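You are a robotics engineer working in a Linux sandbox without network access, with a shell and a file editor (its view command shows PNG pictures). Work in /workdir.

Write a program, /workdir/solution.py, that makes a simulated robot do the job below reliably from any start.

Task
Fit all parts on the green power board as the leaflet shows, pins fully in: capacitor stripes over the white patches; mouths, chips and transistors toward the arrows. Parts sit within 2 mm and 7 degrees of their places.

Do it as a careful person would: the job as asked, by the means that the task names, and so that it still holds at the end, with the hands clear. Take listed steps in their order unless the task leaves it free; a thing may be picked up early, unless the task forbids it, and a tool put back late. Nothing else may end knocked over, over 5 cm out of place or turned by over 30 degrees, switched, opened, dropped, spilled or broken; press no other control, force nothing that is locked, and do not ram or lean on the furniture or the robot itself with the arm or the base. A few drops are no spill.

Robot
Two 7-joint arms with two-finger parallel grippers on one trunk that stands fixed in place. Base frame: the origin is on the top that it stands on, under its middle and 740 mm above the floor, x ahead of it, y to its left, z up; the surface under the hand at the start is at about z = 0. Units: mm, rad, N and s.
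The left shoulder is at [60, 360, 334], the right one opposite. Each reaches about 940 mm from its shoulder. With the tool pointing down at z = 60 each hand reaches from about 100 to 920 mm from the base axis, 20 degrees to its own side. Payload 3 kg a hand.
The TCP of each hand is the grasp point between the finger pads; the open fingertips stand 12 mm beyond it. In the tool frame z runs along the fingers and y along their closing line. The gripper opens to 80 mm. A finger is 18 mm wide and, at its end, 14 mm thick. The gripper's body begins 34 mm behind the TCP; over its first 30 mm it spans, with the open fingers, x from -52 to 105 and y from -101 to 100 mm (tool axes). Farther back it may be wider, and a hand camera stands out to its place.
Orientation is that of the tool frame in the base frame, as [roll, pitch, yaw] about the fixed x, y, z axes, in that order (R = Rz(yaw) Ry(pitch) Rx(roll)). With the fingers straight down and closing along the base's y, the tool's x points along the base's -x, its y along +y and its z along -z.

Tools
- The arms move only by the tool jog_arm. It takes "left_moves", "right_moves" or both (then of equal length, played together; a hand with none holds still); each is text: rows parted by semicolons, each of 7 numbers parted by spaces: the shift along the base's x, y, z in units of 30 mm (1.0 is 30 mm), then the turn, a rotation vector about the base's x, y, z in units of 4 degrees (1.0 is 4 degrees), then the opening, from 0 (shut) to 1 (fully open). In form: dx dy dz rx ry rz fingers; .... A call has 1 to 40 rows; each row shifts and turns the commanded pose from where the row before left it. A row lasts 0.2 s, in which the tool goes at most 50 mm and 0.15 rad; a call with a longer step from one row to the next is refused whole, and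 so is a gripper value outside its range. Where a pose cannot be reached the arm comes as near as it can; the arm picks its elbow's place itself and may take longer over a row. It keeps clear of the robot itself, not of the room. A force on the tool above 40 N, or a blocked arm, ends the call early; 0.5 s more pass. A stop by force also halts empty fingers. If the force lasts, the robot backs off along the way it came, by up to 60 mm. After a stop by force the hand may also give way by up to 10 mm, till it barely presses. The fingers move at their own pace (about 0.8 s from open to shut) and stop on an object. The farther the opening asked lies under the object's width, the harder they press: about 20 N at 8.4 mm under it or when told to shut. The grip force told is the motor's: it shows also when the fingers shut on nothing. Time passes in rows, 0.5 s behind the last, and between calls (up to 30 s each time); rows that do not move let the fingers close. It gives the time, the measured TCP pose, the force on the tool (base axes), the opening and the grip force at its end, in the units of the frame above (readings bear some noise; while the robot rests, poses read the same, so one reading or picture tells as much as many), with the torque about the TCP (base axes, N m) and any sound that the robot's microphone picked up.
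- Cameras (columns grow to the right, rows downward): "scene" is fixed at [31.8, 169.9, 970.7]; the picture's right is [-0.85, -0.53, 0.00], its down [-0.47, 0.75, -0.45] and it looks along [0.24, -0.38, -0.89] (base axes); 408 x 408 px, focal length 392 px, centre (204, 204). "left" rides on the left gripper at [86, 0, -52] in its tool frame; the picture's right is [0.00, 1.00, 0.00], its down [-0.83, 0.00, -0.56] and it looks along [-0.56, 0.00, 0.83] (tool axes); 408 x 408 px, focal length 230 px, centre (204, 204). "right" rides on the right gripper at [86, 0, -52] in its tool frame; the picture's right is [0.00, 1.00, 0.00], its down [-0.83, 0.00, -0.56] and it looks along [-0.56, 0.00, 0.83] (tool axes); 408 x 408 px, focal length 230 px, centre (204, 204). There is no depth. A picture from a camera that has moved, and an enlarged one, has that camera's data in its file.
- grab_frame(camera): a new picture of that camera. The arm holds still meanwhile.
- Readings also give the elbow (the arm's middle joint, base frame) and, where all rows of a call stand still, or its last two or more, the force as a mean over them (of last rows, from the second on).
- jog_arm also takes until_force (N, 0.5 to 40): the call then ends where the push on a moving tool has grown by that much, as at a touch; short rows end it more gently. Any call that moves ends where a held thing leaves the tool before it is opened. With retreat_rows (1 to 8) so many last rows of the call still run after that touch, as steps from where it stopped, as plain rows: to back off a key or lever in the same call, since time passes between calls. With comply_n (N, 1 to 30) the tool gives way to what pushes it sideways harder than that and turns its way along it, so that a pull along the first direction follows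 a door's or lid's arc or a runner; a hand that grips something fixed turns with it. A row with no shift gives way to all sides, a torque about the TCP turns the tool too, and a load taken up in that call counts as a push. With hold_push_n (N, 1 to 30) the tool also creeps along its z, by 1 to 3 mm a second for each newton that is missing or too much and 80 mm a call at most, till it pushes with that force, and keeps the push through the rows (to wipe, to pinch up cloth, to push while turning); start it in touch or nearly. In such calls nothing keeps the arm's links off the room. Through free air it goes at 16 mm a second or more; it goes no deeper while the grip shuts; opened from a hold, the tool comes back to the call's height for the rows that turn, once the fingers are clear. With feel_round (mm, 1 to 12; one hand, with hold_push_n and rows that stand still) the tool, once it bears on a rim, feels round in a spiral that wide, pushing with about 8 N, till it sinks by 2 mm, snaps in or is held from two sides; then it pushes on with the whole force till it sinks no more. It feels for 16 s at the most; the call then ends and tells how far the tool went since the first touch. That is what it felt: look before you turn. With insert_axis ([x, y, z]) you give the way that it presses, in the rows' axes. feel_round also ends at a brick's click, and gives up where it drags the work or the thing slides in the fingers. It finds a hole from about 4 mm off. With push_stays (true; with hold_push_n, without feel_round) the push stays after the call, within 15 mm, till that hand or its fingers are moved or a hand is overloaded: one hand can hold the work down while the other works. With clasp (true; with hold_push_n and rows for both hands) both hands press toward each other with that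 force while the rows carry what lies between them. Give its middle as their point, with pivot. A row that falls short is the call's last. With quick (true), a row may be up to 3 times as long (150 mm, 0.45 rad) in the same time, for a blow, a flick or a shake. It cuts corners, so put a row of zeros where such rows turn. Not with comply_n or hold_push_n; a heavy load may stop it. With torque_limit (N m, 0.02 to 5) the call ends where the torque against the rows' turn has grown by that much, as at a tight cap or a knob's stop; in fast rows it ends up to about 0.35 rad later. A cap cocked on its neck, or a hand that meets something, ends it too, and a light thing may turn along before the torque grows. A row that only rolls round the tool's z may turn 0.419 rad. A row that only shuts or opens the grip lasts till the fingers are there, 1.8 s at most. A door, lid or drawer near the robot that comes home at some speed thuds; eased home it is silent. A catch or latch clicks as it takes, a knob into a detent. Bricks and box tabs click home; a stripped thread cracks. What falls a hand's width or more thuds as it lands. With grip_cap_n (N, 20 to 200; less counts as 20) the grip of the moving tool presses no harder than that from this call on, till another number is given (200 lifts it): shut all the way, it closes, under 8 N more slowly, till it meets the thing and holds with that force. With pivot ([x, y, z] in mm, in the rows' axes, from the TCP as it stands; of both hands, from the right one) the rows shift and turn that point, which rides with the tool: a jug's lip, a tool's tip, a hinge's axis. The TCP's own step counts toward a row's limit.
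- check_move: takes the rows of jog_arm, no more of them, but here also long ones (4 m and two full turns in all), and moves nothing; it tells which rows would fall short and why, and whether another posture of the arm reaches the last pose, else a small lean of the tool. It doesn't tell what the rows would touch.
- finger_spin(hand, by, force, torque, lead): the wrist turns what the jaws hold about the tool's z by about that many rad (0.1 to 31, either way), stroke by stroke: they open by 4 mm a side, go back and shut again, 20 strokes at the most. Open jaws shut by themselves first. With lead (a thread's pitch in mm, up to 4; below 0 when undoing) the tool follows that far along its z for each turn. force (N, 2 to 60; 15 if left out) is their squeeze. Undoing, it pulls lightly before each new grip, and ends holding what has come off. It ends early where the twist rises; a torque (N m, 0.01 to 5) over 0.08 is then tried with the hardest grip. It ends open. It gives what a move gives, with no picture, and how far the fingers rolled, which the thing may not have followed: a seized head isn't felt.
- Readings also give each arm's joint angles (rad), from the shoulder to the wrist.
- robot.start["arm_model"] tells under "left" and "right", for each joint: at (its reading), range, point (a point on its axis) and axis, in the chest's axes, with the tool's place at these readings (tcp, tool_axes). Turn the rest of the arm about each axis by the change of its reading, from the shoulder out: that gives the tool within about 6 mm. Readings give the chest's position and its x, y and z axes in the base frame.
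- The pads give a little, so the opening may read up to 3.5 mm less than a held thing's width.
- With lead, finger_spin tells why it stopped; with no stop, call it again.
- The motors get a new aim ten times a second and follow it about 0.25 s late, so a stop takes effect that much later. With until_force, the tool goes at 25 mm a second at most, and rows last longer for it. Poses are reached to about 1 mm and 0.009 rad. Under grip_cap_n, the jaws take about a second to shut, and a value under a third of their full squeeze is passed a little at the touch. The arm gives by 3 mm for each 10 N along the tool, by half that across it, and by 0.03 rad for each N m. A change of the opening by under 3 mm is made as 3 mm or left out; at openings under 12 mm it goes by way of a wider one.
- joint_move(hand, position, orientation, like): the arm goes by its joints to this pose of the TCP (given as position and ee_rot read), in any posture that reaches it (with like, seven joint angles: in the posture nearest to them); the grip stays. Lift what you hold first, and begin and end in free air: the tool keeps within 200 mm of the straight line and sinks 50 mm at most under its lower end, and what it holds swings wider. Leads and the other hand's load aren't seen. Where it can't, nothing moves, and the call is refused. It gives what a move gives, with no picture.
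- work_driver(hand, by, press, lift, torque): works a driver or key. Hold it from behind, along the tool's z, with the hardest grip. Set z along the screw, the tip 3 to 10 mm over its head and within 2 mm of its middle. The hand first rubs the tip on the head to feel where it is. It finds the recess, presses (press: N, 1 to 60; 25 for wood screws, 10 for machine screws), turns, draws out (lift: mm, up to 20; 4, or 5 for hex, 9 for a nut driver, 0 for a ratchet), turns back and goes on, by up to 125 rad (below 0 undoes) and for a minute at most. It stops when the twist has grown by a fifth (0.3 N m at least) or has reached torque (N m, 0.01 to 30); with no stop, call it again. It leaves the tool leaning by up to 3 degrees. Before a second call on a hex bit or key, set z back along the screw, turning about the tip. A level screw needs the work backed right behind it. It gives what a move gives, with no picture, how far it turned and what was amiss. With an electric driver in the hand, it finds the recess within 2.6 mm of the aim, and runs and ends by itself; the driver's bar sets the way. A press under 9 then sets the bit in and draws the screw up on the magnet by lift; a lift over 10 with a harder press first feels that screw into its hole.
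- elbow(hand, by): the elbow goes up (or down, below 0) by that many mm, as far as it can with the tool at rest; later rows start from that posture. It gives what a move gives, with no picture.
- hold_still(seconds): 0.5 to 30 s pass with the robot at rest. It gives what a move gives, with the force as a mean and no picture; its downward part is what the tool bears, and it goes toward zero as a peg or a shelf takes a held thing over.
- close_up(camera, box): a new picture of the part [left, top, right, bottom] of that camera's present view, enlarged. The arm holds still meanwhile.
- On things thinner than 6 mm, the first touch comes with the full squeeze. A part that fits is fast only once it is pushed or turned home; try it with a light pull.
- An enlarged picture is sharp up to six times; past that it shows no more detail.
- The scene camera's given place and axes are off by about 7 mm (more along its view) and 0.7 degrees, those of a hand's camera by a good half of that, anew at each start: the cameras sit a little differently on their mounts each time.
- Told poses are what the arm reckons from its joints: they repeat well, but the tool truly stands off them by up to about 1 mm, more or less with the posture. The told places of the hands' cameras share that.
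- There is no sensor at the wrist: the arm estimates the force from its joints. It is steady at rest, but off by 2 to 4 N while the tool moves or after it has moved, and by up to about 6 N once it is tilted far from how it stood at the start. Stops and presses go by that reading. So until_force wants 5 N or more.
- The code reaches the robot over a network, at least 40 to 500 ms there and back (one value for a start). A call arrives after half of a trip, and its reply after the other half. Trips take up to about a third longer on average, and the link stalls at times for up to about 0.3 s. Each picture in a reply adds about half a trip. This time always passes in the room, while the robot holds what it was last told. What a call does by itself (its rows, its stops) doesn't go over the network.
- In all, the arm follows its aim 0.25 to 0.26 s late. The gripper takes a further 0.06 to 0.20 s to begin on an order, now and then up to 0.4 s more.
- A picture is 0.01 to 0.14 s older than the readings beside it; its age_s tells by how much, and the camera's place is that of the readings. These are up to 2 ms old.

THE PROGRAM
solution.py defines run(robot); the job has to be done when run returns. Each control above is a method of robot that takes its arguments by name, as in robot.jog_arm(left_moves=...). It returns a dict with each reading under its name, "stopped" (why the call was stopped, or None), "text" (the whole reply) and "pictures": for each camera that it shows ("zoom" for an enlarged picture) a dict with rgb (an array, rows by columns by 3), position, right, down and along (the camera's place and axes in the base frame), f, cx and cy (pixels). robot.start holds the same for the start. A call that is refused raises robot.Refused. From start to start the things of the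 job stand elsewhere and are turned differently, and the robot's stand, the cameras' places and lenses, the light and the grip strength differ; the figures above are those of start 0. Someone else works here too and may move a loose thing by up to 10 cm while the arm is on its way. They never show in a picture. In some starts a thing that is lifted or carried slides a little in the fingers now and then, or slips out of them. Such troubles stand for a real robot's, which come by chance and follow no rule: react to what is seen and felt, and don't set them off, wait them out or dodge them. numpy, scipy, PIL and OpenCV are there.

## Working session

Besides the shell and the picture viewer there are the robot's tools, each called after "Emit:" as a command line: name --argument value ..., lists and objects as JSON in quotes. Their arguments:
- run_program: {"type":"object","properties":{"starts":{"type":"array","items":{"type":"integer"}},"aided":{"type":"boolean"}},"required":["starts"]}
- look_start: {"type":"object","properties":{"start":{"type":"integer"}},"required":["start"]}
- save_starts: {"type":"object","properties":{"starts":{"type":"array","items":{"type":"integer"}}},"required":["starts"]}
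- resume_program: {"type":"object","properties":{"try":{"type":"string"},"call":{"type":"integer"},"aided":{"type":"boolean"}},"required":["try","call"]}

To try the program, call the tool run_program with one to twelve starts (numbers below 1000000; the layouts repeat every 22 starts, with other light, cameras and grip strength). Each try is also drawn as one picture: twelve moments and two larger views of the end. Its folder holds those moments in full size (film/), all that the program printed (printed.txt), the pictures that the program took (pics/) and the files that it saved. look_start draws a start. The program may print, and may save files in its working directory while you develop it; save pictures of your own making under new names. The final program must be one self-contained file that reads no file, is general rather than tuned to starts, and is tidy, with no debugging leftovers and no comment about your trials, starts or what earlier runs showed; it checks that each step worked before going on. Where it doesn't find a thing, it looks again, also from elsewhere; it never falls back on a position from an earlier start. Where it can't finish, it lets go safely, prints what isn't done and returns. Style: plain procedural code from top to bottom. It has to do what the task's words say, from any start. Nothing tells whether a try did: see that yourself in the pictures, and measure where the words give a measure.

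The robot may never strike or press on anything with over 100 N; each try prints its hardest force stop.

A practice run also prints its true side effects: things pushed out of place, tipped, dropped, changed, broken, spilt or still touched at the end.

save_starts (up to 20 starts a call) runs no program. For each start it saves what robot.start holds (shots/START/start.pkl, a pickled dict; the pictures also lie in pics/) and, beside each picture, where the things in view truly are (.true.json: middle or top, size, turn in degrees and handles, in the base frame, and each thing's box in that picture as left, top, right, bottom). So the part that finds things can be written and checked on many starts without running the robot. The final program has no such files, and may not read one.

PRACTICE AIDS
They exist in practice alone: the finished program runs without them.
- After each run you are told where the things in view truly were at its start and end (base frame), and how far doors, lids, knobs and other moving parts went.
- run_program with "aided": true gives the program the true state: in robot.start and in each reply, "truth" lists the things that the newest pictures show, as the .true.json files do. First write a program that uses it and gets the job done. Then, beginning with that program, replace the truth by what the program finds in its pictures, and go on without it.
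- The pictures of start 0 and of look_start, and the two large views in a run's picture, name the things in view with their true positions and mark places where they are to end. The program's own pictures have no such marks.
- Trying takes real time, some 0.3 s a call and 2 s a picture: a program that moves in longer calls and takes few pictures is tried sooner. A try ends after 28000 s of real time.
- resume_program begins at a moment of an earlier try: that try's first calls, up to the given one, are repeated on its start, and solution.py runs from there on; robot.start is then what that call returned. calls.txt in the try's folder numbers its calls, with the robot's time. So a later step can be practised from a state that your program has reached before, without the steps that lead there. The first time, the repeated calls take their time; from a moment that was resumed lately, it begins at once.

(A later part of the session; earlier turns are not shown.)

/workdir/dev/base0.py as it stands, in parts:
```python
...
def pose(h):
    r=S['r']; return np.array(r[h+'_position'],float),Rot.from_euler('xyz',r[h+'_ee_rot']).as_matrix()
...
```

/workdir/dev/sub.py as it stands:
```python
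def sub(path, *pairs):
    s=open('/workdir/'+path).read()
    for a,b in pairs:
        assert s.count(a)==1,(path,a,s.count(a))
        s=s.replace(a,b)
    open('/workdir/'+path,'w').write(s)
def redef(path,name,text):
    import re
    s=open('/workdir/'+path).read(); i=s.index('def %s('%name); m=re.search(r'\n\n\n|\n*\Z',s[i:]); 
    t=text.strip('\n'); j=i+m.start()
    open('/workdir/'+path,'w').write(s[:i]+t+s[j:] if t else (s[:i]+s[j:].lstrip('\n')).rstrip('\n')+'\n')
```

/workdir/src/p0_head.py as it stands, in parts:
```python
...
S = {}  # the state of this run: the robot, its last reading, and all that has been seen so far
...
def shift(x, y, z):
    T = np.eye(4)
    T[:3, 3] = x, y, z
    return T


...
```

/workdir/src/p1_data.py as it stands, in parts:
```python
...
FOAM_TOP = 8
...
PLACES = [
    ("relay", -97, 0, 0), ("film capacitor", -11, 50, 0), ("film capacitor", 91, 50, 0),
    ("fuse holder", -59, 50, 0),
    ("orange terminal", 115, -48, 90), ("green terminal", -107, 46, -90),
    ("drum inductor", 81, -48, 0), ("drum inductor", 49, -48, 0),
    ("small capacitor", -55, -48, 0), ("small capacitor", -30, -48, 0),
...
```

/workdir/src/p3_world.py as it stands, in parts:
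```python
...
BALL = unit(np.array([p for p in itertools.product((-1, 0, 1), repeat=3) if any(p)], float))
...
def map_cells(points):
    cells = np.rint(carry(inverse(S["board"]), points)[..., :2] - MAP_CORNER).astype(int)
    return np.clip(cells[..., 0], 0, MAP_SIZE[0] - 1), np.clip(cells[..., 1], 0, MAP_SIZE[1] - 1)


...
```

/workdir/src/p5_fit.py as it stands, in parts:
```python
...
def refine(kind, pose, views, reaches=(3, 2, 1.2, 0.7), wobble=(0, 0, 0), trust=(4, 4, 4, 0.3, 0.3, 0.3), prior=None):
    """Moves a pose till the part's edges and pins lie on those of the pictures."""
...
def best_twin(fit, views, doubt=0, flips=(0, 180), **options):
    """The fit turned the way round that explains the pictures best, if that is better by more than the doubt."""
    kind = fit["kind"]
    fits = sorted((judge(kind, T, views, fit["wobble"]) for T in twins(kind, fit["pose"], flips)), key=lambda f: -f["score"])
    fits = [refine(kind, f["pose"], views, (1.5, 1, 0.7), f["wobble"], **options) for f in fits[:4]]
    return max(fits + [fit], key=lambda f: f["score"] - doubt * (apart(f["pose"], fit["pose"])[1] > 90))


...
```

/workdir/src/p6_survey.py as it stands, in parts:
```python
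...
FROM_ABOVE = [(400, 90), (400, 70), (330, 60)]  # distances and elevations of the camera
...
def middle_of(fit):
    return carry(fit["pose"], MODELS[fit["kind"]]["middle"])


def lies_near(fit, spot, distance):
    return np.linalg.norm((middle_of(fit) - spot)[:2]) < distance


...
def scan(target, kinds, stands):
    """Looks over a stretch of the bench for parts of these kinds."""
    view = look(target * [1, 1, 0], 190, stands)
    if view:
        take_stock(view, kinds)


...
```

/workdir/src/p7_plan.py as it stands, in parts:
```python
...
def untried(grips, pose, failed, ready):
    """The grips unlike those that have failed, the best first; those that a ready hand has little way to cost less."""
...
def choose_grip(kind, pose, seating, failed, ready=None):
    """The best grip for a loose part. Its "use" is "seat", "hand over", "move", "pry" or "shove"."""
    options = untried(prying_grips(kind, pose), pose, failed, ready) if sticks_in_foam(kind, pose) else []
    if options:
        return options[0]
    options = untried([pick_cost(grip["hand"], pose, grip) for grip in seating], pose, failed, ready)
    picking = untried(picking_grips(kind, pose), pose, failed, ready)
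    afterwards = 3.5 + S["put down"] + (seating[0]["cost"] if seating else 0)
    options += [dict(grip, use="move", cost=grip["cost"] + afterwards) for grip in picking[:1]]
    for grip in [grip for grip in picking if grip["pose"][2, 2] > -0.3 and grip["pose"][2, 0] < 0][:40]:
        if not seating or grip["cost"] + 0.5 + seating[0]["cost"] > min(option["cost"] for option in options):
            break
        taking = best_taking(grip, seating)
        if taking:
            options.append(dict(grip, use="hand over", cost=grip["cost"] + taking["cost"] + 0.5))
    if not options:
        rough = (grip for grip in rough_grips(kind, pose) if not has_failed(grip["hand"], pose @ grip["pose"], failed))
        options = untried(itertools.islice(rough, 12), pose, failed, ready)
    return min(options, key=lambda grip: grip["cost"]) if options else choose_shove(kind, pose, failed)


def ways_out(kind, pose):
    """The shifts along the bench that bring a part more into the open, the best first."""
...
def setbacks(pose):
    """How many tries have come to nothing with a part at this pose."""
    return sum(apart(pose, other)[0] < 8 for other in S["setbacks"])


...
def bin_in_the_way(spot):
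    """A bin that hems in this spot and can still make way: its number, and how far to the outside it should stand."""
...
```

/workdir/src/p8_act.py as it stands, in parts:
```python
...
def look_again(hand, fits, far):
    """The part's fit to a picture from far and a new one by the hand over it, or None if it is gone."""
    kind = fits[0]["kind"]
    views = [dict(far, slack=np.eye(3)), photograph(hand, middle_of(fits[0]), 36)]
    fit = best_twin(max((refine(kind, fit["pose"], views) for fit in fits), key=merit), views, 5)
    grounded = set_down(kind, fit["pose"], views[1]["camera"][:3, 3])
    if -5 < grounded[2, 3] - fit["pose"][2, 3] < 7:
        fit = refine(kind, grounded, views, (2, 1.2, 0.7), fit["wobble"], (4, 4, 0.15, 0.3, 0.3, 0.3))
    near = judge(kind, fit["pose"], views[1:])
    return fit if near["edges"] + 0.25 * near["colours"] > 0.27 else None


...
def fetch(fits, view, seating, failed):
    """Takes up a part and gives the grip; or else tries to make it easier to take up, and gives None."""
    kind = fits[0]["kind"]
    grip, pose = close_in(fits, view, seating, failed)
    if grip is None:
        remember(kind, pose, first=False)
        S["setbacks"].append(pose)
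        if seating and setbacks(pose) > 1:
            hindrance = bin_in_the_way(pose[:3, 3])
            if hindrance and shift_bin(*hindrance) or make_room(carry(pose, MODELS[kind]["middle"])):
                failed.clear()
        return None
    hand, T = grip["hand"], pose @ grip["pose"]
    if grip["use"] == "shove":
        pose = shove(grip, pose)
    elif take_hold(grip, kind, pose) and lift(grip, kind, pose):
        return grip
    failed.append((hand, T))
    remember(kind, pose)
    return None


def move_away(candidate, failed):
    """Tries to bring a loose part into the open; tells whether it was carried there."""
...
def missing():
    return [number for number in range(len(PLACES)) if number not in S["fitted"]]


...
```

```bash
cd /workdir; cat src/p6_survey.py; cat src/p0_head.py
```

```text
# ---------------------------------------------------------------- looking for the loose parts

SURVEY = [(-390, -160), (-390, 150), (-130, 150), (-130, -160), (130, -160), (130, 150), (390, 150), (390, -160)]
FARTHER = [(-620, -160), (-620, 150), (-280, 300), (0, 0), (280, 300), (500, 0), (280, -330), (0, -300), (-280, -330)]
FROM_ABOVE = [(400, 90), (400, 70), (330, 60)]  # distances and elevations of the camera
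FROM_ASIDE = [(340, 65), (340, 55), (300, 90)]
FROM_NEAR = [(230, 90), (230, 75), (320, 90), (320, 70), (230, 60), (400, 60)]


def pixel_grid(view):
    return np.stack(np.meshgrid(*[np.arange(len(view["rgb"]))] * 2), -1)


def open_bench(view):
    """The pixels of a picture in which neither furniture nor the hand's own fingers hide the bench."""
    pixels, fingers = pixel_grid(view), np.zeros(view["bare"].shape, np.uint8)
    for side in (1, -1):
        boxes = [(-13, 13, -3, 21, -15, 15), (-16, 16, 5, 55, -40, -15)]
        corners = np.vstack([block("black", b[0:2], b[2:4], b[4:6])[1] for b in boxes]) + [0, view["gap"] / 2, 0]
        outline = np.rint(project(view, carry(view["tool"], corners * [1, side, 1]))).astype(np.int32)
        cv2.fillConvexPoly(fingers, cv2.convexHull(outline), 1)
    hidden = [S["furniture"][map_cells(on_level(view, pixels, z))] > z for z in (10, 20, 45, 75, 100, 128, 180)]
    return ~np.any(hidden, axis=0) & (fingers == 0)


def things_in(view):
    """The pixels that show neither mat nor foam, without specks, seams and the holes in the foam."""
    scale = view["f"] / view["camera"][2, 3]
    mask = cv2.morphologyEx((view["bare"] < 0.3).astype(np.uint8), cv2.MORPH_CLOSE, disc(0.7 * scale))
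    return cv2.morphologyEx(mask, cv2.MORPH_OPEN, disc(2.8 * scale))


def silhouette(fit, view, margin):
    """The pixels of a fitted part, and those within a margin of it."""
    outline = np.rint(project(view, carry(fit["pose"], MODELS[fit["kind"]]["corners"]))).astype(np.int32)
    own = cv2.fillConvexPoly(np.zeros(view["bare"].shape, np.uint8), cv2.convexHull(outline), 1)
    return cv2.dilate(own, disc(margin * view["f"] / view["camera"][2, 3])) > 0


def surroundings(fit, view):
    """The shares of bare bench, and of the part's own colour, just round a fit."""
    around = silhouette(fit, view, 4) & ~silhouette(fit, view, 2)
    if not around.any():
        return 0, 1
    bare = view["bare"][around]
    return bare.mean(), (likeness(view["rgb"][around], MARKS[fit["kind"]][0][0]) * (1 - bare)).mean()


def stands_out(fit, view):
    """Whether a fit is a thing of its own, and not just a corner of something bigger of its colour."""
    return surroundings(fit, view)[1] < 0.4


def note_bench(view, without=None):
    """Enters in the maps where a picture shows foam and loose things, leaving out the part of one fit."""
    things, usable = things_in(view), open_bench(view).astype(np.uint8)
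    i, j = map_cells(on_level(view, [(0, 0), (0, 407), (407, 0), (407, 407)], 0))
    i, j = np.meshgrid(np.arange(i.min(), i.max() + 1), np.arange(j.min(), j.max() + 1), indexing="ij")
    cells = np.stack([i + MAP_CORNER[0], j + MAP_CORNER[1], np.full_like(i, FOAM_TOP)], -1)
    pixels = project(view, carry(S["board"], cells))
    seen = sample(usable, pixels, cv2.BORDER_CONSTANT) > 0
    known = seen & (sample(view["pads"] | (1 - things), pixels) > 0)
    S["foam"][i[known], j[known]] = sample(view["pads"], pixels)[known]
    if without:
        things[silhouette(without, view, 3)] = 0
    S["clutter"][i[seen], j[seen]] = CLUTTER * sample(things, pixels)[seen]
    underside = carry(without["pose"], MODELS[without["kind"]]["corners"])[:, 2].min() if without else 0
    if underside > FOAM_TOP + 3:  # what the part lies on is no higher than that
        near = np.linalg.norm((carry(S["board"], cells) - middle_of(without))[..., :2], axis=2) < 40
        S["clutter"][i[near], j[near]] = np.minimum(S["clutter"][i[near], j[near]], int(underside))


def rough_fit(kind, view, spot, reach):
    tries = [refine(kind, set_down(kind, T, view["camera"][:3, 3]), [view], (3, 2), trust=ON_BENCH)
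             for _, T in match_templates(kind, view, spot, reach, RESTING)[:2]]
    return max(tries, key=lambda f: f["score"])


def spot_parts(view, kinds):
    """Rough fits of all parts of these kinds that a picture from far above may show."""
    scale = view["f"] / view["camera"][2, 3]
    things = things_in(view)
    things[cv2.dilate(cv2.morphologyEx(things, cv2.MORPH_OPEN, disc(24 * scale)), disc(scale)) > 0] = 0
    things *= open_bench(view)
    fits = []
    for kind in kinds:
        spots = []
        for where, least in [(likeness(view["rgb"], paint), least) for paint, least in MARKS[kind]] + [(view["pads"], 100)]:
            painted = (where * things).astype(np.float32)
            density, area = cv2.GaussianBlur(painted, (0, 0), 7 * scale), cv2.boxFilter(painted, -1, (int(40 * scale),) * 2) * 1600
            peaks = (area > least) & (density > least / 700) & (density == cv2.dilate(density, disc(11 * scale)))
            for spot in on_level(view, np.argwhere(peaks)[:, ::-1], 12):
                if all(np.linalg.norm(spot - other) > 10 for other in spots):
                    spots.append(spot)
        fits += [rough_fit(kind, view, spot, 14) for spot in spots]
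    return [f for f in fits if f["colours"] > 0.1 and is_loose(f) and stands_out(f, view)]


def middle_of(fit):
    return carry(fit["pose"], MODELS[fit["kind"]]["middle"])


def lies_near(fit, spot, distance):
    return np.linalg.norm((middle_of(fit) - spot)[:2]) < distance


def is_loose(fit):
    """Whether a fit is neither a part that is in the board already nor a thing of the next workplace."""
    fitted = any(lies_near(fit, (S["board"] @ place_pose(n))[:3, 3], 11) for n in S["fitted"])
    return not fitted and carry(inverse(S["board"]), middle_of(fit))[0] > NEXT_WORKPLACE


def is_buried(fit):
    """Whether a fit lies deep within a piece of furniture, where no part can be."""
    return S["furniture"][map_cells(middle_of(fit))] > middle_of(fit)[2] + 40


def quality(fit):
    return fit["colours"] + 2 * fit["edges"]


def sort_out(fits):
    """The fits, the best first, with a mark on those whose place a better one explains."""
    kept = []
    for fit in sorted(fits, key=lambda f: -f["score"]):
        near = [other for other in kept if lies_near(other, middle_of(fit), 14)]
        if all(other["kind"] != fit["kind"] for other in near):
            kept.append(dict(fit, rival=bool(near)))
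    return sorted(kept, key=lambda f: f["rival"] - quality(f))


def convincing(fit):
    return fit["colours"] > 0.05 and fit["edges"] > 0.25


def take_stock(view, kinds):
    """Notes what a picture from above shows: foam, things in the way, and parts of these kinds."""
    note_bench(view)
    S["seen"] = sort_out(S["seen"] + spot_parts(view, kinds))
    map_heights()


def scan(target, kinds, stands):
    """Looks over a stretch of the bench for parts of these kinds."""
    view = look(target * [1, 1, 0], 190, stands)
    if view:
        take_stock(view, kinds)


def scan_board(kind):
    """Looks for a part that has fallen on the board."""
    view = look(S["board"][:3, 3], 150, FROM_ASIDE[::-1])
    spots = carry(S["board"], [(x, y, BOARD_TOP + 8) for x in range(-120, 121, 30) for y in range(-60, 61, 30)])
    fits = [rough_fit(kind, view, spot, 18) for spot in spots] if view else []
    S["seen"] = sort_out(S["seen"] + sort_out([f for f in fits if is_loose(f) and convincing(f)])[:2])


def survey(kinds, spots, stands):
    for x, y in spots:
        scan(carry(S["board"], [x, y, 0]), kinds, stands)


def examine(candidate, wary=True):
    """A close look at a part that was seen from afar: its likeliest fits and the picture, or None if it is not there."""
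    kind, spot = candidate["kind"], middle_of(candidate)
    S["seen"] = [fit for fit in S["seen"] if fit is not candidate]
    view = look(spot, 80, FROM_NEAR)
    for reach in (16, 60) if view else ():
        fits = recognise(kind, view, spot, reach)
        if np.linalg.norm(middle_of(fits[0]) - spot) > 12:
            fits = sorted(fits + recognise(kind, view, middle_of(fits[0]), 12), key=merit, reverse=True)[:4]
        if not (convincing(fits[0]) and quality(fits[0]) > 0.9 and is_loose(fits[0]) and stands_out(fits[0], view)):
            continue
        if is_buried(fits[0]) or wary and surroundings(fits[0], view)[0] < 0.78 and fits[0]["edges"] + fits[0]["pins"] / 2 < 0.62:
            continue
        there = middle_of(fits[0])
        rivals = [recognise(other, view, there, 14)[0]
                  for other in {f["kind"] for f in S["seen"] if lies_near(f, there, 14)} - {kind}]
        if all(rival["score"] < fits[0]["score"] or not lies_near(rival, there, 12) for rival in rivals):
            aside = surroundings(fits[0], view)[0] < 0.4 and look(there, 60, [(200, 55), (260, 55), (260, 45)])
            if aside:
                fits[0] = best_height(fits[0], [view, dict(aside, slack=np.eye(3))])
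            S["seen"] = [f for f in S["seen"] if not lies_near(f, there, 12)]
            note_bench(view, fits[0])
            map_heights()
            return fits, view
    return None


def locate(kind):
    """Finds a loose part of this kind, looking farther and farther afield."""
    lost = S.pop("lost at", [])
    if lost:
        for spot in np.linspace(*lost, 1 + int(np.linalg.norm((lost[0] - lost[1])[:2]) / 150)):
            scan(spot, [kind], FROM_ASIDE[::-1])
        scan_board(kind)
    for stage in range(7):
        missed = []
        while candidate := next((f for f in S["seen"] if f["kind"] == kind and (stage > 1 or quality(f) > 0.8)), None):
            if found := examine(candidate, stage < 3):
                return found
            missed.append(middle_of(candidate))
        if stage == 0 and missed:
            scan(missed[0], [kind], FROM_ASIDE[::-1])
        elif stage == 2:
            scan_board(kind)
        elif 0 < stage < 6:
            survey([kind], FARTHER if stage in (3, 5) else SURVEY, FROM_ABOVE if stage < 4 else FROM_ASIDE)
    return None
"""Fits the 19 parts of the power board, in the order of the leaflet.

Each part is found by fitting its 3-D model to pictures of the hand cameras. A part that lies on its
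side is taken by its foot and handed to the other hand, which holds it from the top. The held part
is measured with both cameras, set into its holes by touch, and looked at again.

Units are mm and degrees; poses are 4 x 4 matrices. A part's frame has its origin in the middle of
its underside, z up, and its front (stripe, mouths, chips, transistor) toward -y. The board's frame
has x along the rows of holes and y toward the leaflet.
"""
import itertools

import cv2
import numpy as np
from scipy import ndimage
from scipy.optimize import least_squares
from scipy.spatial import ConvexHull
from scipy.spatial.transform import Rotation

HANDS = ("left", "right")
OTHER = {"left": "right", "right": "left"}
S = {}  # the state of this run: the robot, its last reading, and all that has been seen so far


# ---------------------------------------------------------------- poses

def shift(x, y, z):
    T = np.eye(4)
    T[:3, 3] = x, y, z
    return T


def twist(vector, offset=(0, 0, 0)):
    """The pose with this rotation vector (rad) and this offset."""
    T = shift(*offset)
    T[:3, :3] = cv2.Rodrigues(np.asarray(vector, float))[0]
    return T


def turn(axis, degrees):
    return twist(np.eye(3)["xyz".index(axis)] * np.radians(degrees))


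def inverse(T):
    out = np.eye(4)
    out[:3, :3] = T[:3, :3].T
    out[:3, 3] = -T[:3, :3].T @ T[:3, 3]
    return out


def carry(T, points):
    return np.asarray(points, float) @ T[:3, :3].T + T[:3, 3]


def placed(T, point):
    """The pose with the orientation of T and its origin at the point."""
    out = T.copy()
    out[:3, 3] = point
    return out


def unit(v):
    return v / np.maximum(np.linalg.norm(v, axis=-1, keepdims=True), 1e-9)


def difference(A, B):
    """Shift and rotation vector (rad), in base axes, that lead from pose A to pose B."""
    return np.r_[B[:3, 3] - A[:3, 3], Rotation.from_matrix(B[:3, :3] @ A[:3, :3].T).as_rotvec()]


def apart(A, B):
    """Distance and angle between two poses."""
    d = difference(A, B)
    return np.linalg.norm(d[:3]), np.degrees(np.linalg.norm(d[3:]))


def angle(a, b):
    return np.degrees(np.arccos(np.clip(np.dot(a, b), -1, 1)))


DOWN = turn("y", 180)
```

```bash
cd /workdir; cat src/p5_fit.py; grep -n "card" src/p1b_models.py src/p1_data.py; cat dev/sub.py
```

```text
# ---------------------------------------------------------------- fitting a model to pictures

ON_BENCH = (4, 4, 0.5, 0.05, 0.05, 0.3)  # how far a first guess of a loose part's pose is trusted


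def likeness(rgb, paint):
    """How well colours agree with a paint (a name, or an array of numbers): 0 to 1."""
    number = PAINT_NAMES.index(paint) if isinstance(paint, str) else paint
    hue, pale, deep, width, dark, bright = np.moveaxis(PAINT_TABLE[number], -1, 0)
    r, g, b = np.moveaxis(rgb, -1, 0)
    value = np.maximum(np.maximum(r, g), b)
    x, y = r - (g + b) / 2, (g - b) * 0.866
    cos, sin = np.cos(np.radians(hue)), np.sin(np.radians(hue))
    along, across = x * cos + y * sin, np.abs(y * cos - x * sin)
    off = np.maximum(np.maximum(pale * value - along, along - deep * value), 0) ** 2
    off += np.maximum(across - width * value, 0) ** 2
    off = off / (1.5 + 0.035 * value) ** 2 + np.maximum(np.maximum(dark - value, value - bright), 0) ** 2 / 150
    return np.exp(-off / 2)


def mark_bench(view):
    """Adds to a view where it shows the foam pads, and how much each pixel looks like bare mat or foam."""
    rgb = cv2.GaussianBlur(view["rgb"], (0, 0), 0.8)
    mat, foam = likeness(rgb, "mat"), likeness(rgb, "foam")
    dimmest = 0.75 * np.median(rgb[mat > 0.5, 2]) if (mat > 0.5).mean() > 0.1 else 70
    count, labels, stats, _ = cv2.connectedComponentsWithStats(
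        cv2.morphologyEx(((foam > 0.5) & (rgb[..., 0] > dimmest)).astype(np.uint8), cv2.MORPH_OPEN, disc(3)))
    view["pads"] = np.zeros(mat.shape, np.uint8)
    for label in range(1, count):
        if stats[label, 4] > 300 * (view["f"] / view["camera"][2, 3]) ** 2:
            cv2.fillConvexPoly(view["pads"], cv2.convexHull(cv2.findNonZero((labels == label).astype(np.uint8))), 1)
    if view["pads"].any():
        foam *= (rgb[..., 0] > 0.5 * np.median(rgb[view["pads"] > 0, 0])) * cv2.dilate(view["pads"], disc(3))
        mat = np.maximum(mat, foam)
    view["bare"] = mat
    return view


def disc(radius):
    return cv2.getStructuringElement(cv2.MORPH_ELLIPSE, (2 * int(round(radius)) + 1,) * 2)


def gain(rgb, bare, paint):
    """What it counts for a pose that it puts this paint on these colours."""
    return likeness(rgb, paint) * (1.5 - bare) - 0.5 - 0.3 * bare


def in_sight(model, pose, view, points):
    """Which points of a part a picture shows: neither the part itself nor a blind is in the way."""
    eye = carry(inverse(pose), view["camera"][:3, 3])
    pixels = project(view, carry(pose, points))
    seen = (pixels > 3).all(1) & (pixels < len(view["rgb"]) - 4).all(1) & (first_hit(model["pack"], eye, points)[1] < 0.4)
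    for T, pack in view["blinds"]:
        seen &= first_hit(pack, carry(inverse(T), view["camera"][:3, 3]), carry(inverse(T) @ pose, points))[1] < 0
    return seen


def profiles(pose, view, points, along, reach):
    """The colours on short lines across edges: their directions in space, steps in mm, and colours."""
    points, along = carry(pose, points), along @ pose[:3, :3].T
    rays = points - view["camera"][:3, 3]
    across = unit(np.cross(along, rays))
    step = max(0.15, 0.7 * np.linalg.norm(rays, axis=1).mean() / view["f"])
    steps = np.arange(-int(reach / step) - 8, int(reach / step) + 9) * step
    lines = points[:, None] + steps[:, None] * across[:, None]
    colours = sum(sample(view["rgb"], project(view, lines + k * along[:, None])) for k in (-0.45, 0, 0.45)) / 3
    return points, across, steps, colours


def best_peaks(steps, strength, evidence, reach):
    """On each line the place of the likeliest peak, and its evidence."""
    before, at, after = strength[:, :-2], strength[:, 1:-1], strength[:, 2:]
    evidence = evidence[:, 1:-1] * (at >= before) * (at > after)
    rows, k = np.arange(len(at)), (evidence * np.exp(-0.5 * (steps[1:-1] / reach * 1.5) ** 2)).argmax(1)
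    before, at, after = before[rows, k], at[rows, k], after[rows, k]
    fine = np.clip((after - before) / np.maximum(2 * (2 * at - before - after), 1e-6), -0.5, 0.5)
    return steps[k + 1] + fine * (steps[1] - steps[0]), evidence[rows, k]


def measure_edges(model, pose, view, reach):
    """Points on the visible edges, directions across them, how far off they show, and the evidence."""
    eye, edges = carry(inverse(pose), view["camera"][:3, 3]), model["edges"]
    toward = unit(eye - edges[:, :3])
    one, two = (edges[:, 6:9] * toward).sum(1), (edges[:, 9:12] * toward).sum(1)
    sharp = (edges[:, 6:9] * edges[:, 9:12]).sum(1) < 0.75
    useful = ((one > 0) != (two > 0)) | (sharp & (np.minimum(one, two) > 0.12))
    edges = edges[useful & (np.abs((edges[:, 3:6] * toward).sum(1)) < 0.9)]
    edges = edges[in_sight(model, pose, view, edges[:, :3])]
    if not len(edges):
        return np.zeros((0, 8))
    points, across, steps, colours = profiles(pose, view, edges[:, :3], edges[:, 3:6], reach)
    colours = (colours[:, :-1] + colours[:, 1:]) / 2
    jump = np.linalg.norm(colours[:, 5:-3] - colours[:, 3:-5], axis=2)
    sides = [(colours[:, 1:-7] + colours[:, 2:-6]) / 2, (colours[:, 6:-2] + colours[:, 7:-1]) / 2]
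    solids = [first_hit(model["pack"], eye, edges[:, :3] + k * across @ pose[:3, :3])[0] for k in (-0.45, 0.45)]
    paints = [model["paints"][np.where(a < 0, b, a)][:, None] for a, b in (solids, solids[::-1])]
    evidence = jump / (jump + 5 + 0.06 * np.maximum(*sides).max(2))
    for side, solid, paint in zip(sides, solids, paints):
        like, floor = likeness(side, paint), np.where(paint == MIRROR, 0.6, 0.12)
        evidence *= np.where(solid[:, None] < 0, 1 - 0.7 * like * (1 - likeness(side, "mat")), floor + (1 - floor) * like)
    off, evidence = best_peaks((steps[4:-5] + steps[5:-4]) / 2, jump, evidence, reach)
    return np.c_[points, across, off, evidence][np.maximum(*solids) >= 0]


def measure_pins(model, pose, view, reach):
    """The same for the pins, which show as thin lines that differ from both their sides."""
    pins = model["pins"][in_sight(model, pose, view, model["pins"])]
    if not len(pins):
        return np.zeros((0, 8))
    points, across, steps, colours = profiles(pose, view, pins, np.tile([0, 0, 1.0], (len(pins), 1)), reach + 1)
    wide, half = min(7, int(round(1.0 / (steps[1] - steps[0])))), max(1, int(0.46 / (steps[1] - steps[0])))
    at = np.arange(7, len(steps) - 7)
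    ridge = np.mean([np.minimum(*(np.linalg.norm(colours[:, at + k] - colours[:, at + side], axis=2)
                                  for side in (-wide, wide))) for k in range(-half, half + 1)], axis=0)
    off, evidence = best_peaks(steps[at], ridge, ridge ** 2 / (ridge ** 2 + 25 ** 2), reach)
    return np.c_[points, across, off, evidence]


def shifted(view, wobble):
    """The view with its camera moved by its share of the error between the arms' reckonings."""
    return dict(view, camera=shift(*(view.get("slack", np.zeros((3, 3))) @ wobble)) @ view["camera"])


def refine(kind, pose, views, reaches=(3, 2, 1.2, 0.7), wobble=(0, 0, 0), trust=(4, 4, 4, 0.3, 0.3, 0.3), prior=None):
    """Moves a pose till the part's edges and pins lie on those of the pictures."""
    model, wobble = MODELS[kind], np.array(wobble, float)
    prior = (pose if prior is None else prior) @ shift(*model["middle"])
    firm = np.r_[1 / np.array(trust), 1, 1, 1] ** 2
    for reach in reaches:
        middle, rows = carry(pose, model["middle"]), []
        for view in views:
            for measure, weight in ((measure_edges, 1), (measure_pins, 2)):
                m = measure(model, pose, shifted(view, wobble), reach)
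                rows.append(np.c_[m[:, 3:6], np.cross(m[:, :3] - middle, m[:, 3:6]),
                                  -m[:, 3:6] @ view.get("slack", np.zeros((3, 3))), m[:, 6], weight * m[:, 7]])
        rows = np.vstack(rows)
        J, off, evidence = rows[:, :9], rows[:, 9], rows[:, 10]
        pull, x = np.r_[difference(pose @ shift(*model["middle"]), prior), -wobble], np.zeros(9)
        for scale in reach * np.array([1, 0.6, 0.4, 0.3]):
            w = 4 * evidence / (1 + ((off - J @ x) / scale) ** 2) ** 2
            x = np.linalg.solve(J.T * w @ J + np.diag(firm), J.T @ (w * off) + firm * pull)
        pose = twist(x[3:6], middle + x[:3]) @ shift(*-middle) @ pose
        wobble = wobble + x[6:]
    return judge(kind, pose, views, wobble)


def judge(kind, pose, views, wobble=np.zeros(3)):
    """How well a pose explains the pictures: a sum, and the shares of colours, edges and pins that agree."""
    model, colours, edges, pins = MODELS[kind], [], [], []
    for view in views:
        view, skin = shifted(view, wobble), model["skin"]
        toward = unit(carry(inverse(pose), view["camera"][:3, 3]) - skin[:, :3])
        facing = (toward * skin[:, 3:6]).sum(1)
        mirrored = (2 * facing[:, None] * skin[:, 3:6] - toward) @ pose[:3, :3].T @ view.get("up", (0, 0, 1))
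        telling = (facing > 0.1) & ((skin[:, 7] != MIRROR) | (mirrored > 0))  # bright metal that mirrors the bench isn't
        skin, facing = skin[telling], facing[telling]
        seen = in_sight(model, pose, view, skin[:, :3])
        if seen.any():
            pixels = project(view, carry(pose, skin[seen, :3]))[None]
            gains = gain(sample(view["rgb"], pixels), sample(view["bare"], pixels), skin[seen, 7].astype(int))[0]
            colours.append(np.c_[gains, (skin[:, 6] * facing)[seen]])
        for found, measure in ((edges, measure_edges), (pins, measure_pins)):
            m = measure(model, pose, view, 0.6)
            found.append(m[:, 7] * np.exp(-0.5 * (m[:, 6] / 0.35) ** 2))
    colours, edges, pins = np.vstack(colours + [[0, 1]]), np.concatenate(edges), np.concatenate(pins)
    return dict(kind=kind, pose=pose, wobble=wobble, colours=np.average(colours[:, 0], weights=colours[:, 1]),
                edges=edges.sum() / max(len(edges), 1), pins=pins.sum() / max(len(pins), 1),
                score=0.3 * colours[:, 0] @ colours[:, 1] + (edges - 0.2).sum() + 4 * (pins - 0.3).sum())


def attitudes(tilts, step):
    """Orientations of a part: a group with all headings for each side that may be up."""
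    return [[turn("z", heading) @ turn("x", tilt) @ turn("z", roll) for heading in range(0, 360, 15)] for tilt in tilts
            for roll in (range(0, 360, step) if 0 < tilt < 180 else [0])]


RESTING = attitudes((0, 90, 180), 90)
LEANING = attitudes((20, 45, 70, 115, 150), 45)


def match_templates(kind, view, spot, reach, groups):
    """For each group of orientations the one, and the place near the spot, that suits a picture best."""
    model, cell, half = MODELS[kind], 1.4, 22
    eye = view["camera"][:3, 3]
    depth, ahead = np.linalg.norm(spot - eye), unit(spot - eye)
    right = unit(np.cross(view["camera"][:3, 1], ahead))
    axes = np.array([right, np.cross(ahead, right), ahead])
    steps = np.arange(-int(reach / cell) - half, int(reach / cell) + half + 1) * cell
    plane = spot + np.stack(np.meshgrid(steps, steps), -1) @ axes[:2]
    pixels = project(view, plane)
    rgb = sample(cv2.GaussianBlur(view["rgb"], (0, 0), 0.25 * cell * view["f"] / depth), pixels)
    inside = ((pixels > 0) & (pixels < len(view["rgb"]))).all(2)
    gains = {paint: (gain(rgb, sample(view["bare"], pixels), paint) * inside).astype(np.float32) for paint in set(model["paints"])}
    found = []
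    for group in groups:
        tries = []
        for T in group:
            R = axes @ T[:3, :3]
            skin = model["skin"][model["skin"][:, 3:6] @ R[2] < 0.1]
            p = (skin[:, :3] - model["middle"] - 0.4 * skin[:, 3:6]) @ R.T
            order = np.argsort(-p[:, 2])
            cells = np.rint(p[order, :2] / (1 + p[order, 2:] / depth) / cell).astype(int) + half
            template = np.full((2 * half + 1,) * 2, -1)
            template[cells[:, 1], cells[:, 0]] = skin[order, 7]
            total = sum(cv2.matchTemplate(G, (template == paint).astype(np.float32), cv2.TM_CCORR) for paint, G in gains.items())
            _, best, _, (i, j) = cv2.minMaxLoc(total)
            tries.append((best, placed(T, plane[j + half, i + half]) @ shift(*-model["middle"])))
        found.append(max(tries, key=lambda item: item[0]))
    return sorted(found, key=lambda item: -item[0])


def set_down(kind, pose, eye):
    """The pose moved along the line of sight till the part rests on the bench."""
    model = MODELS[kind]
    for _ in range(2):
        body, tips, middle = (carry(pose, p) for p in (model["skin"][::5, :3], model["tips"], model["middle"]))
        level = BOARD_TOP if 0 < S["furniture"][map_cells(middle)] < 30 else 0
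        under = np.maximum(FOAM_TOP * S["foam"][map_cells(body[:, None] + 2 * BALL[::2])].min(1), level)
        in_holes = any(PLACES[n][0] == kind and np.linalg.norm((S["board"] @ place_pose(n) - pose)[:2, 3]) < 4
                       for n in range(len(PLACES)))
        sink = min(np.percentile(body[:, 2] - under, 2), tips[:, 2].min() - level + PIN_LENGTH * in_holes)
        pose = shift(*(middle - eye) * sink / (eye - middle)[2]) @ pose
    return pose


def rests(fit):
    """Whether a pose is one in which the part stays by itself on a level top."""
    up = fit["pose"][2, :3]
    return np.abs(up).max() > 0.98 or fit["kind"] in ROUND and abs(up[2]) < 0.15


def merit(fit):
    return fit["score"] * (1 if rests(fit) else 0.85)


def twins(kind, pose, flips):
    """The poses in which a part would have much the same outline."""
    middle = shift(*MODELS[kind]["middle"])
    rolls = range(0, 360, 20) if kind in ROUND else (0, 180)
    return [pose @ middle @ turn("x", flip) @ turn("z", roll) @ inverse(middle) for flip in flips for roll in rolls]


def best_twin(fit, views, doubt=0, flips=(0, 180), **options):
    """The fit turned the way round that explains the pictures best, if that is better by more than the doubt."""
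    kind = fit["kind"]
    fits = sorted((judge(kind, T, views, fit["wobble"]) for T in twins(kind, fit["pose"], flips)), key=lambda f: -f["score"])
    fits = [refine(kind, f["pose"], views, (1.5, 1, 0.7), f["wobble"], **options) for f in fits[:4]]
    return max(fits + [fit], key=lambda f: f["score"] - doubt * (apart(f["pose"], fit["pose"])[1] > 90))


def best_height(fit, views):
    """The fit to the first of two views, moved up along its line of sight to where the second has the part."""
    sight = views[0]["camera"][:3, 3] - carry(fit["pose"], MODELS[fit["kind"]]["middle"])
    fits = [refine(fit["kind"], shift(*sight * up / sight[2]) @ fit["pose"], views, (3, 2)) for up in range(0, 40, 6)]
    best = refine(fit["kind"], max(fits, key=lambda f: f["score"])["pose"], views)
    return best if best["pose"][2, 3] > fit["pose"][2, 3] + 4 and convincing(best) else fit


def recognise(kind, view, spot, reach):
    """The likeliest fits of a loose part near a spot to one picture from above, the best first."""
    eye, fits = view["camera"][:3, 3], []
    for groups, count in ((RESTING, 4), (LEANING, 8)):
        rough = match_templates(kind, view, spot, reach, groups)[:count]
        some = [refine(kind, set_down(kind, T, eye), [view], trust=ON_BENCH) for _, T in rough]
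        fits += [best_twin(f, [view], trust=ON_BENCH) for f in sorted(some, key=lambda f: -f["score"])[:2]]
    return sorted(fits, key=merit, reverse=True)
src/p1b_models.py:70:    "control card": [block("black", (-16, 16), (-4, 4), (0, 8)), block("red", (-19, 19), (-0.8, 0.8), (8, 33))],
src/p1b_models.py:162:    "small capacitor": [("teal", 40)], "control card": [("red", 80)], "transformer": [("tape", 150)],
src/p1_data.py:18:    ("control card", -97, -48, 0), ("transformer", 65, 0, 0), ("ring choke", 40, 50, 0),
src/p1_data.py:31:    "control card": [(-12, 0), (-4, 0), (12, 0)],
def sub(path, *pairs):
    s=open('/workdir/'+path).read()
    for a,b in pairs:
        assert s.count(a)==1,(path,a,s.count(a))
        s=s.replace(a,b)
    open('/workdir/'+path,'w').write(s)
def redef(path,name,text):
    import re
    s=open('/workdir/'+path).read(); i=s.index('def %s('%name); m=re.search(r'\n\n\n|\n*\Z',s[i:]); 
    t=text.strip('\n'); j=i+m.start()
    open('/workdir/'+path,'w').write(s[:i]+t+s[j:] if t else (s[:i]+s[j:].lstrip('\n')).rstrip('\n')+'\n')
```

```bash
cd /workdir; export OMP_NUM_THREADS=1; python3 - <<'E'
exec(open('dev/sub.py').read())
redef('src/p8_act.py','make_room','''
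def neighbours(spot):
    """The other loose parts that were seen round a spot, the nearest first."""
    near = [fit for fit in S["seen"] if lies_near(fit, spot, 110) and not lies_near(fit, spot, 12) and not fit["rival"]]
    return sorted(near, key=lambda fit: np.linalg.norm(middle_of(fit) - spot))


def make_room(spot):
    """Moves the nearest other loose part away from a spot; tells whether it did."""
    if not neighbours(spot):
        scan(spot, sorted({PLACES[number][0] for number in missing()}), FROM_ABOVE)
    return any(move_away(fit, []) for fit in neighbours(spot)[:3])
''')
sub('src/p7_plan.py',('''        options = untried(itertools.islice(rough, 12), pose, failed, ready)
''','''        options = untried(itertools.islice(rough, 12), pose, failed, ready)
        hindrance = seating and setbacks(pose) < 2 and bin_in_the_way(pose[:3, 3])
        if hindrance and abs(hindrance[1]) < 50 and all(grip["cost"] > 7 for grip in options):
            return None  # a small shift of the bin is the safer way
'''))
sub('src/p8_act.py',('''    fit = best_twin(max((refine(kind, fit["pose"], views) for fit in fits), key=merit), views, 5)
    grounded''','''    sight = far["camera"][:3, 3] - middle_of(fits[0])
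    guesses = [fit["pose"] for fit in fits]
    if middle_of(fits[0])[2] > FOAM_TOP and S["foam"][map_cells(middle_of(fits[0]) + 20 * BALL)].any():
        guesses.append(shift(*-FOAM_TOP * sight / sight[2]) @ fits[0]["pose"])  # beside the foam, not on it
    fit = best_twin(max((refine(kind, T, views) for T in guesses), key=merit), views, 5)
    grounded'''))
E
grep -n -A24 "^PAINTS" src/p1b_models.py | head -40; grep -n "FOAM_TOP =\|^BINS\|^BALL" src/*.py; cat dev/fake.py; cat dev/t14.py; grep -n "look_again\|examine" runs/035_start21/log.txt | cut -c1-220 | tail -12;  grep -n "look_again\|examine" runs/035_start10/log.txt | cut -c1-220 | tail -12
```

```text
5:PAINTS = {
6-    "mat": (211, 0.30, 0.56, 0.045, 18, 190), "foam": (343, 0.18, 0.42, 0.05, 40, 250),
7-    "black": (215, -0.10, 0.16, 0.07, 0, 95), "silver": (215, -0.08, 0.26, 0.06, 75, 255),
8-    "white": (215, -0.08, 0.16, 0.06, 65, 255), "blue": (231, 0.42, 0.85, 0.10, 35, 255),
9-    "yellow": (45, 0.48, 0.85, 0.09, 50, 255), "tape": (57, 0.48, 0.85, 0.09, 45, 255),
10-    "orange": (20, 0.52, 0.85, 0.10, 55, 255), "copper": (22, 0.36, 0.85, 0.10, 25, 255),
11-    "red": (359, 0.46, 0.90, 0.10, 40, 255), "green": (133, 0.27, 0.75, 0.10, 30, 220),
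12-    "teal": (171, 0.22, 0.80, 0.07, 25, 200), "brown": (12, 0.14, 0.45, 0.10, 18, 135),
13-    "sleeve": (12, 0.04, 0.45, 0.09, 18, 145), "mirror": (215, -0.08, 0.26, 0.06, 75, 255),
14-}
15-PAINT_NAMES = list(PAINTS)
16-MIRROR = PAINT_NAMES.index("mirror")
17-PAINT_TABLE = np.array(list(PAINTS.values()), np.float32)
18-
19-
20-def block(paint, x, y, z):
21-    return paint, np.array(list(itertools.product(x, y, z)), float)
22-
23-
24-def prism(paint, outline, ends, axes="xyz"):
25-    """An outline in the first two of the axes, drawn out along the third."""
26-    points = np.array([(a, b, c) for a, b in outline for c in ends], float)
27-    return paint, points[:, [axes.index(axis) for axis in "xyz"]]
28-
29-
src/p1_data.py:5:FOAM_TOP = 8
src/p1_data.py:43:BINS = [(-407, 330, 2, 100), (423, 330, -2, 75)]  # x, y, turn, and the room that each has to its outer side
src/p3_world.py:13:BALL = unit(np.array([p for p in itertools.product((-1, 0, 1), repeat=3) if any(p)], float))
exec(open('/workdir/dev/load.py').read())
TRACE=[]
def setq(h,q):
    T=forward(h,q)[0]; S['reading'].update({h+'_position':T[:3,3],h+'_ee_rot':Rotation.from_matrix(T[:3,:3]).as_euler('xyz'),h+'_joint angles':np.array(q)}); S['aim'][h]=T
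def follow(hand,poses,step=42.,**o):
    for T in poses:
        for P in line(S['aim'][hand],T):
            q=posture(hand,P,joints(hand))
            if q is None or np.abs(q-joints(hand)).max()>1: TRACE.append(('fail',hand)); return False
            setq(hand,q)
    TRACE.append(('line',hand,joints(hand))); return True
def swing(hand,end): TRACE.append(('swing',hand,joints(hand),end)); setq(hand,end); return True
def load(run,pic,held=None):
    D=dump(run); p=D['pics'][pic]; state(run,p['call']); at(p); S['held']={h:None for h in HANDS}; S['opening']=dict(p['gaps']); TRACE.clear()
    if held: S['held'][held]='x'
    return D,p
def bf(p): return carry(inverse(S['board']),p).round()
exec(open('/workdir/dev/fake.py').read())
cv2.setNumThreads(1)
def say(g): return g and '%s %s%s c%.1f'%(g['hand'][0],g['use'],'R'*bool(g.get('rough')),g['cost'])
for a in sys.argv[1:]:
    run,call=a.split(':'); run=run if '_' in run else sorted(glob.glob('/workdir/runs/*_start'+run))[-1].split('/')[-1]; call=int(call); D=dump(run)
    e=min([e for e in D['ev'] if e[0]=='examine' and e[2]],key=lambda e:abs(e[4]-call)); state(run,e[3]); p=D['pics'][e[7]-1]; at(p); fit=e[2][0][0]; kind,pose=fit['kind'],fit['pose']; S['held']={h:None for h in HANDS}; S['opening']={h:40 for h in HANDS}
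    S['seen']=[f for f in S['seen'] if not lies_near(f,middle_of(fit),12)]; note_bench(V(p),fit); map_heights(); S['setbacks']=[]; S['put down']=0
    out=[]
    for step in range(4):
        t=time.process_time(); g=choose_grip(kind,pose,[],[]); m=middle_of(dict(kind=kind,pose=pose)); s='%s (%.0fs)'%(say(g),time.process_time()-t)
        if g and g['use']=='shove':
            T=pose@g['pose']; s+=' top'*g['on_top']+' tip%s'%(T[:2,3].round())+' way%s op%d lean%.0f foot%.0f'%(g['way'][:2].round(),g['opening'],angle(T[:3,2],[0,0,-1]),foot_room(T)); pose=shift(*g['way'])@pose
        out.append(s)
        if not g or g['use']!='shove': break
    print(a,kind,middle_of(fit).round(),' -> '.join(out),flush=True)
    print(bin_in_the_way(pose[:3,3]), bf(pose[:3,3]), [(g['hand'],round(g['cost'],1),round(g['pose'][2,3])) for n in (15,8,6) for g in seating_grips(n)[:2]])
12:  70  179     examine <large c 204 -222 20 t93 s35 c0.49 e0.15 p0.00> -> None T:d420 dz7 t90 p23-23 cpu11
14:  72  191     examine <heat si 199 -207 12 t89 s286 c0.74 e0.41 p0.00> -> [[4 <heat si 199 -208 11 t90 s433 c0.87 e0.61 p0.43>] pic24]  p24-24 cpu20
15:  76  215     look_again -> <heat si 198 -207 10 t90 s921 c0.99 e0.64 p0.70>  p25-25 
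23:  94  244    examine <large c 155 -265 20 t89 s500 c1.00 e1.00 p0.00> -> [[4 <large c 115 -291 12 t91 s304 c0.91 e0.56 p0.85>] pic26] T:d442 dz-1 t90 p26-26 cpu11
25:  96  262     examine <large c 115 -291 12 t91 s500 c1.00 e1.00 p0.00> -> [[4 <large c 115 -291 12 t91 s291 c0.94 e0.45 p0.79>] pic27] T:d442 dz-1 t90 p27-27 
32:  98  279  examine <film ca 452 17 6 t82 s153 c0.91 e0.53 p0.00> -> [[4 <film ca 450 18 5 t90 s218 c0.99 e0.82 p0.78>] pic28] T:d2 dz-1 t90 p28-28 
34: 102  287  look_again -> <film ca 449 18 6 t90 s408 c0.97 e0.64 p0.77> T:d2 dz-0 t90 p29-29 
41: 117  320  examine <drum in 63 267 30 t90 s31 c0.82 e0.53 p0.00> -> None T:d555 dz21 t90 p30-30 
45: 119  338  examine <drum in 446 -131 9 t90 s93 c0.64 e0.54 p0.01> -> [[4 <drum in 447 -130 9 t90 s146 c0.77 e0.63 p0.92>] pic31] T:d2 dz-0 t90 p31-31 
47: 123  350  look_again -> <drum in 448 -131 9 t91 s294 c0.68 e0.62 p0.92> T:d1 dz-0 t90 p32-32 
55: 142  395  examine <large c -37 124 12 t85 s196 c0.94 e0.33 p0.00> -> [[4 <large c -32 126 12 t93 s260 c0.75 e0.44 p0.89>] pic33] T:d2 dz-1 t90 p33-33 cpu15
57: 145  417  look_again -> <large c -33 126 13 t86 s529 c0.88 e0.42 p0.74> T:d3 dz-1 t90 p34-34 
39: 101  285  examine <control 94 -503 4 t97 s500 c1.00 e1.00 p0.00> -> [[4 <control 83 -508 21 t2 s48 c0.50 e0.32 p0.00>] pic27] T:d9 dz15 t97 p27-27 
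41: 104  291  look_again -> <control 83 -508 22 t3 s117 c0.56 e0.34 p0.00> T:d9 dz15 t97 p28-28 
44: 111  302  examine <control 83 -508 22 t3 s500 c1.00 e1.00 p0.00> -> [[4 <control 93 -504 9 t90 s170 c0.39 e0.31 p0.85>] pic29] T:d2 dz5 t97 p29-29 
46: 113  309  examine <control 93 -504 9 t90 s500 c1.00 e1.00 p0.00> -> [[4 <control 83 -509 16 t1 s57 c0.58 e0.31 p0.00>] pic30] T:d10 dz10 t97 p30-30 
48: 115  340  examine <control 83 -509 16 t1 s500 c1.00 e1.00 p0.00> -> [[4 <control 93 -504 9 t89 s179 c0.42 e0.32 p0.81>] pic31] T:d2 dz5 t97 p31-31 
50: 117  347    examine <heat si 6 -481 17 t90 s80 c1.00 e0.20 p0.00> -> None  p32-32 
56: 119  358  examine <heat si 6 -481 17 t90 s80 c1.00 e0.20 p0.00> -> None  p33-33 
60: 122  375  examine <heat si 66 -274 28 t89 s57 c0.85 e0.20 p0.00> -> None  p34-34 cpu10
65: 124  398  examine <large c 177 -190 12 t87 s238 c0.80 e0.30 p0.00> -> [[4 <large c 178 -189 12 t90 s204 c0.84 e0.26 p0.89>] pic35] T:d2 dz-1 t90 p35-35 cpu9
67: 130  418  look_again -> <large c 177 -189 13 t89 s427 c0.80 e0.33 p0.84> T:d2 dz-0 t90 p36-36 
72: 145  446  examine <large c 500 -181 15 t90 s500 c1.00 e1.00 p0.00> -> [[4 <large c 502 -170 12 t94 s257 c0.84 e0.38 p0.93>] pic37] T:d2 dz-1 t90 p37-37 
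74: 151  461  look_again -> <large c 502 -170 13 t88 s449 c0.72 e0.33 p0.96> T:d2 dz-0 t90 p38-38 
```

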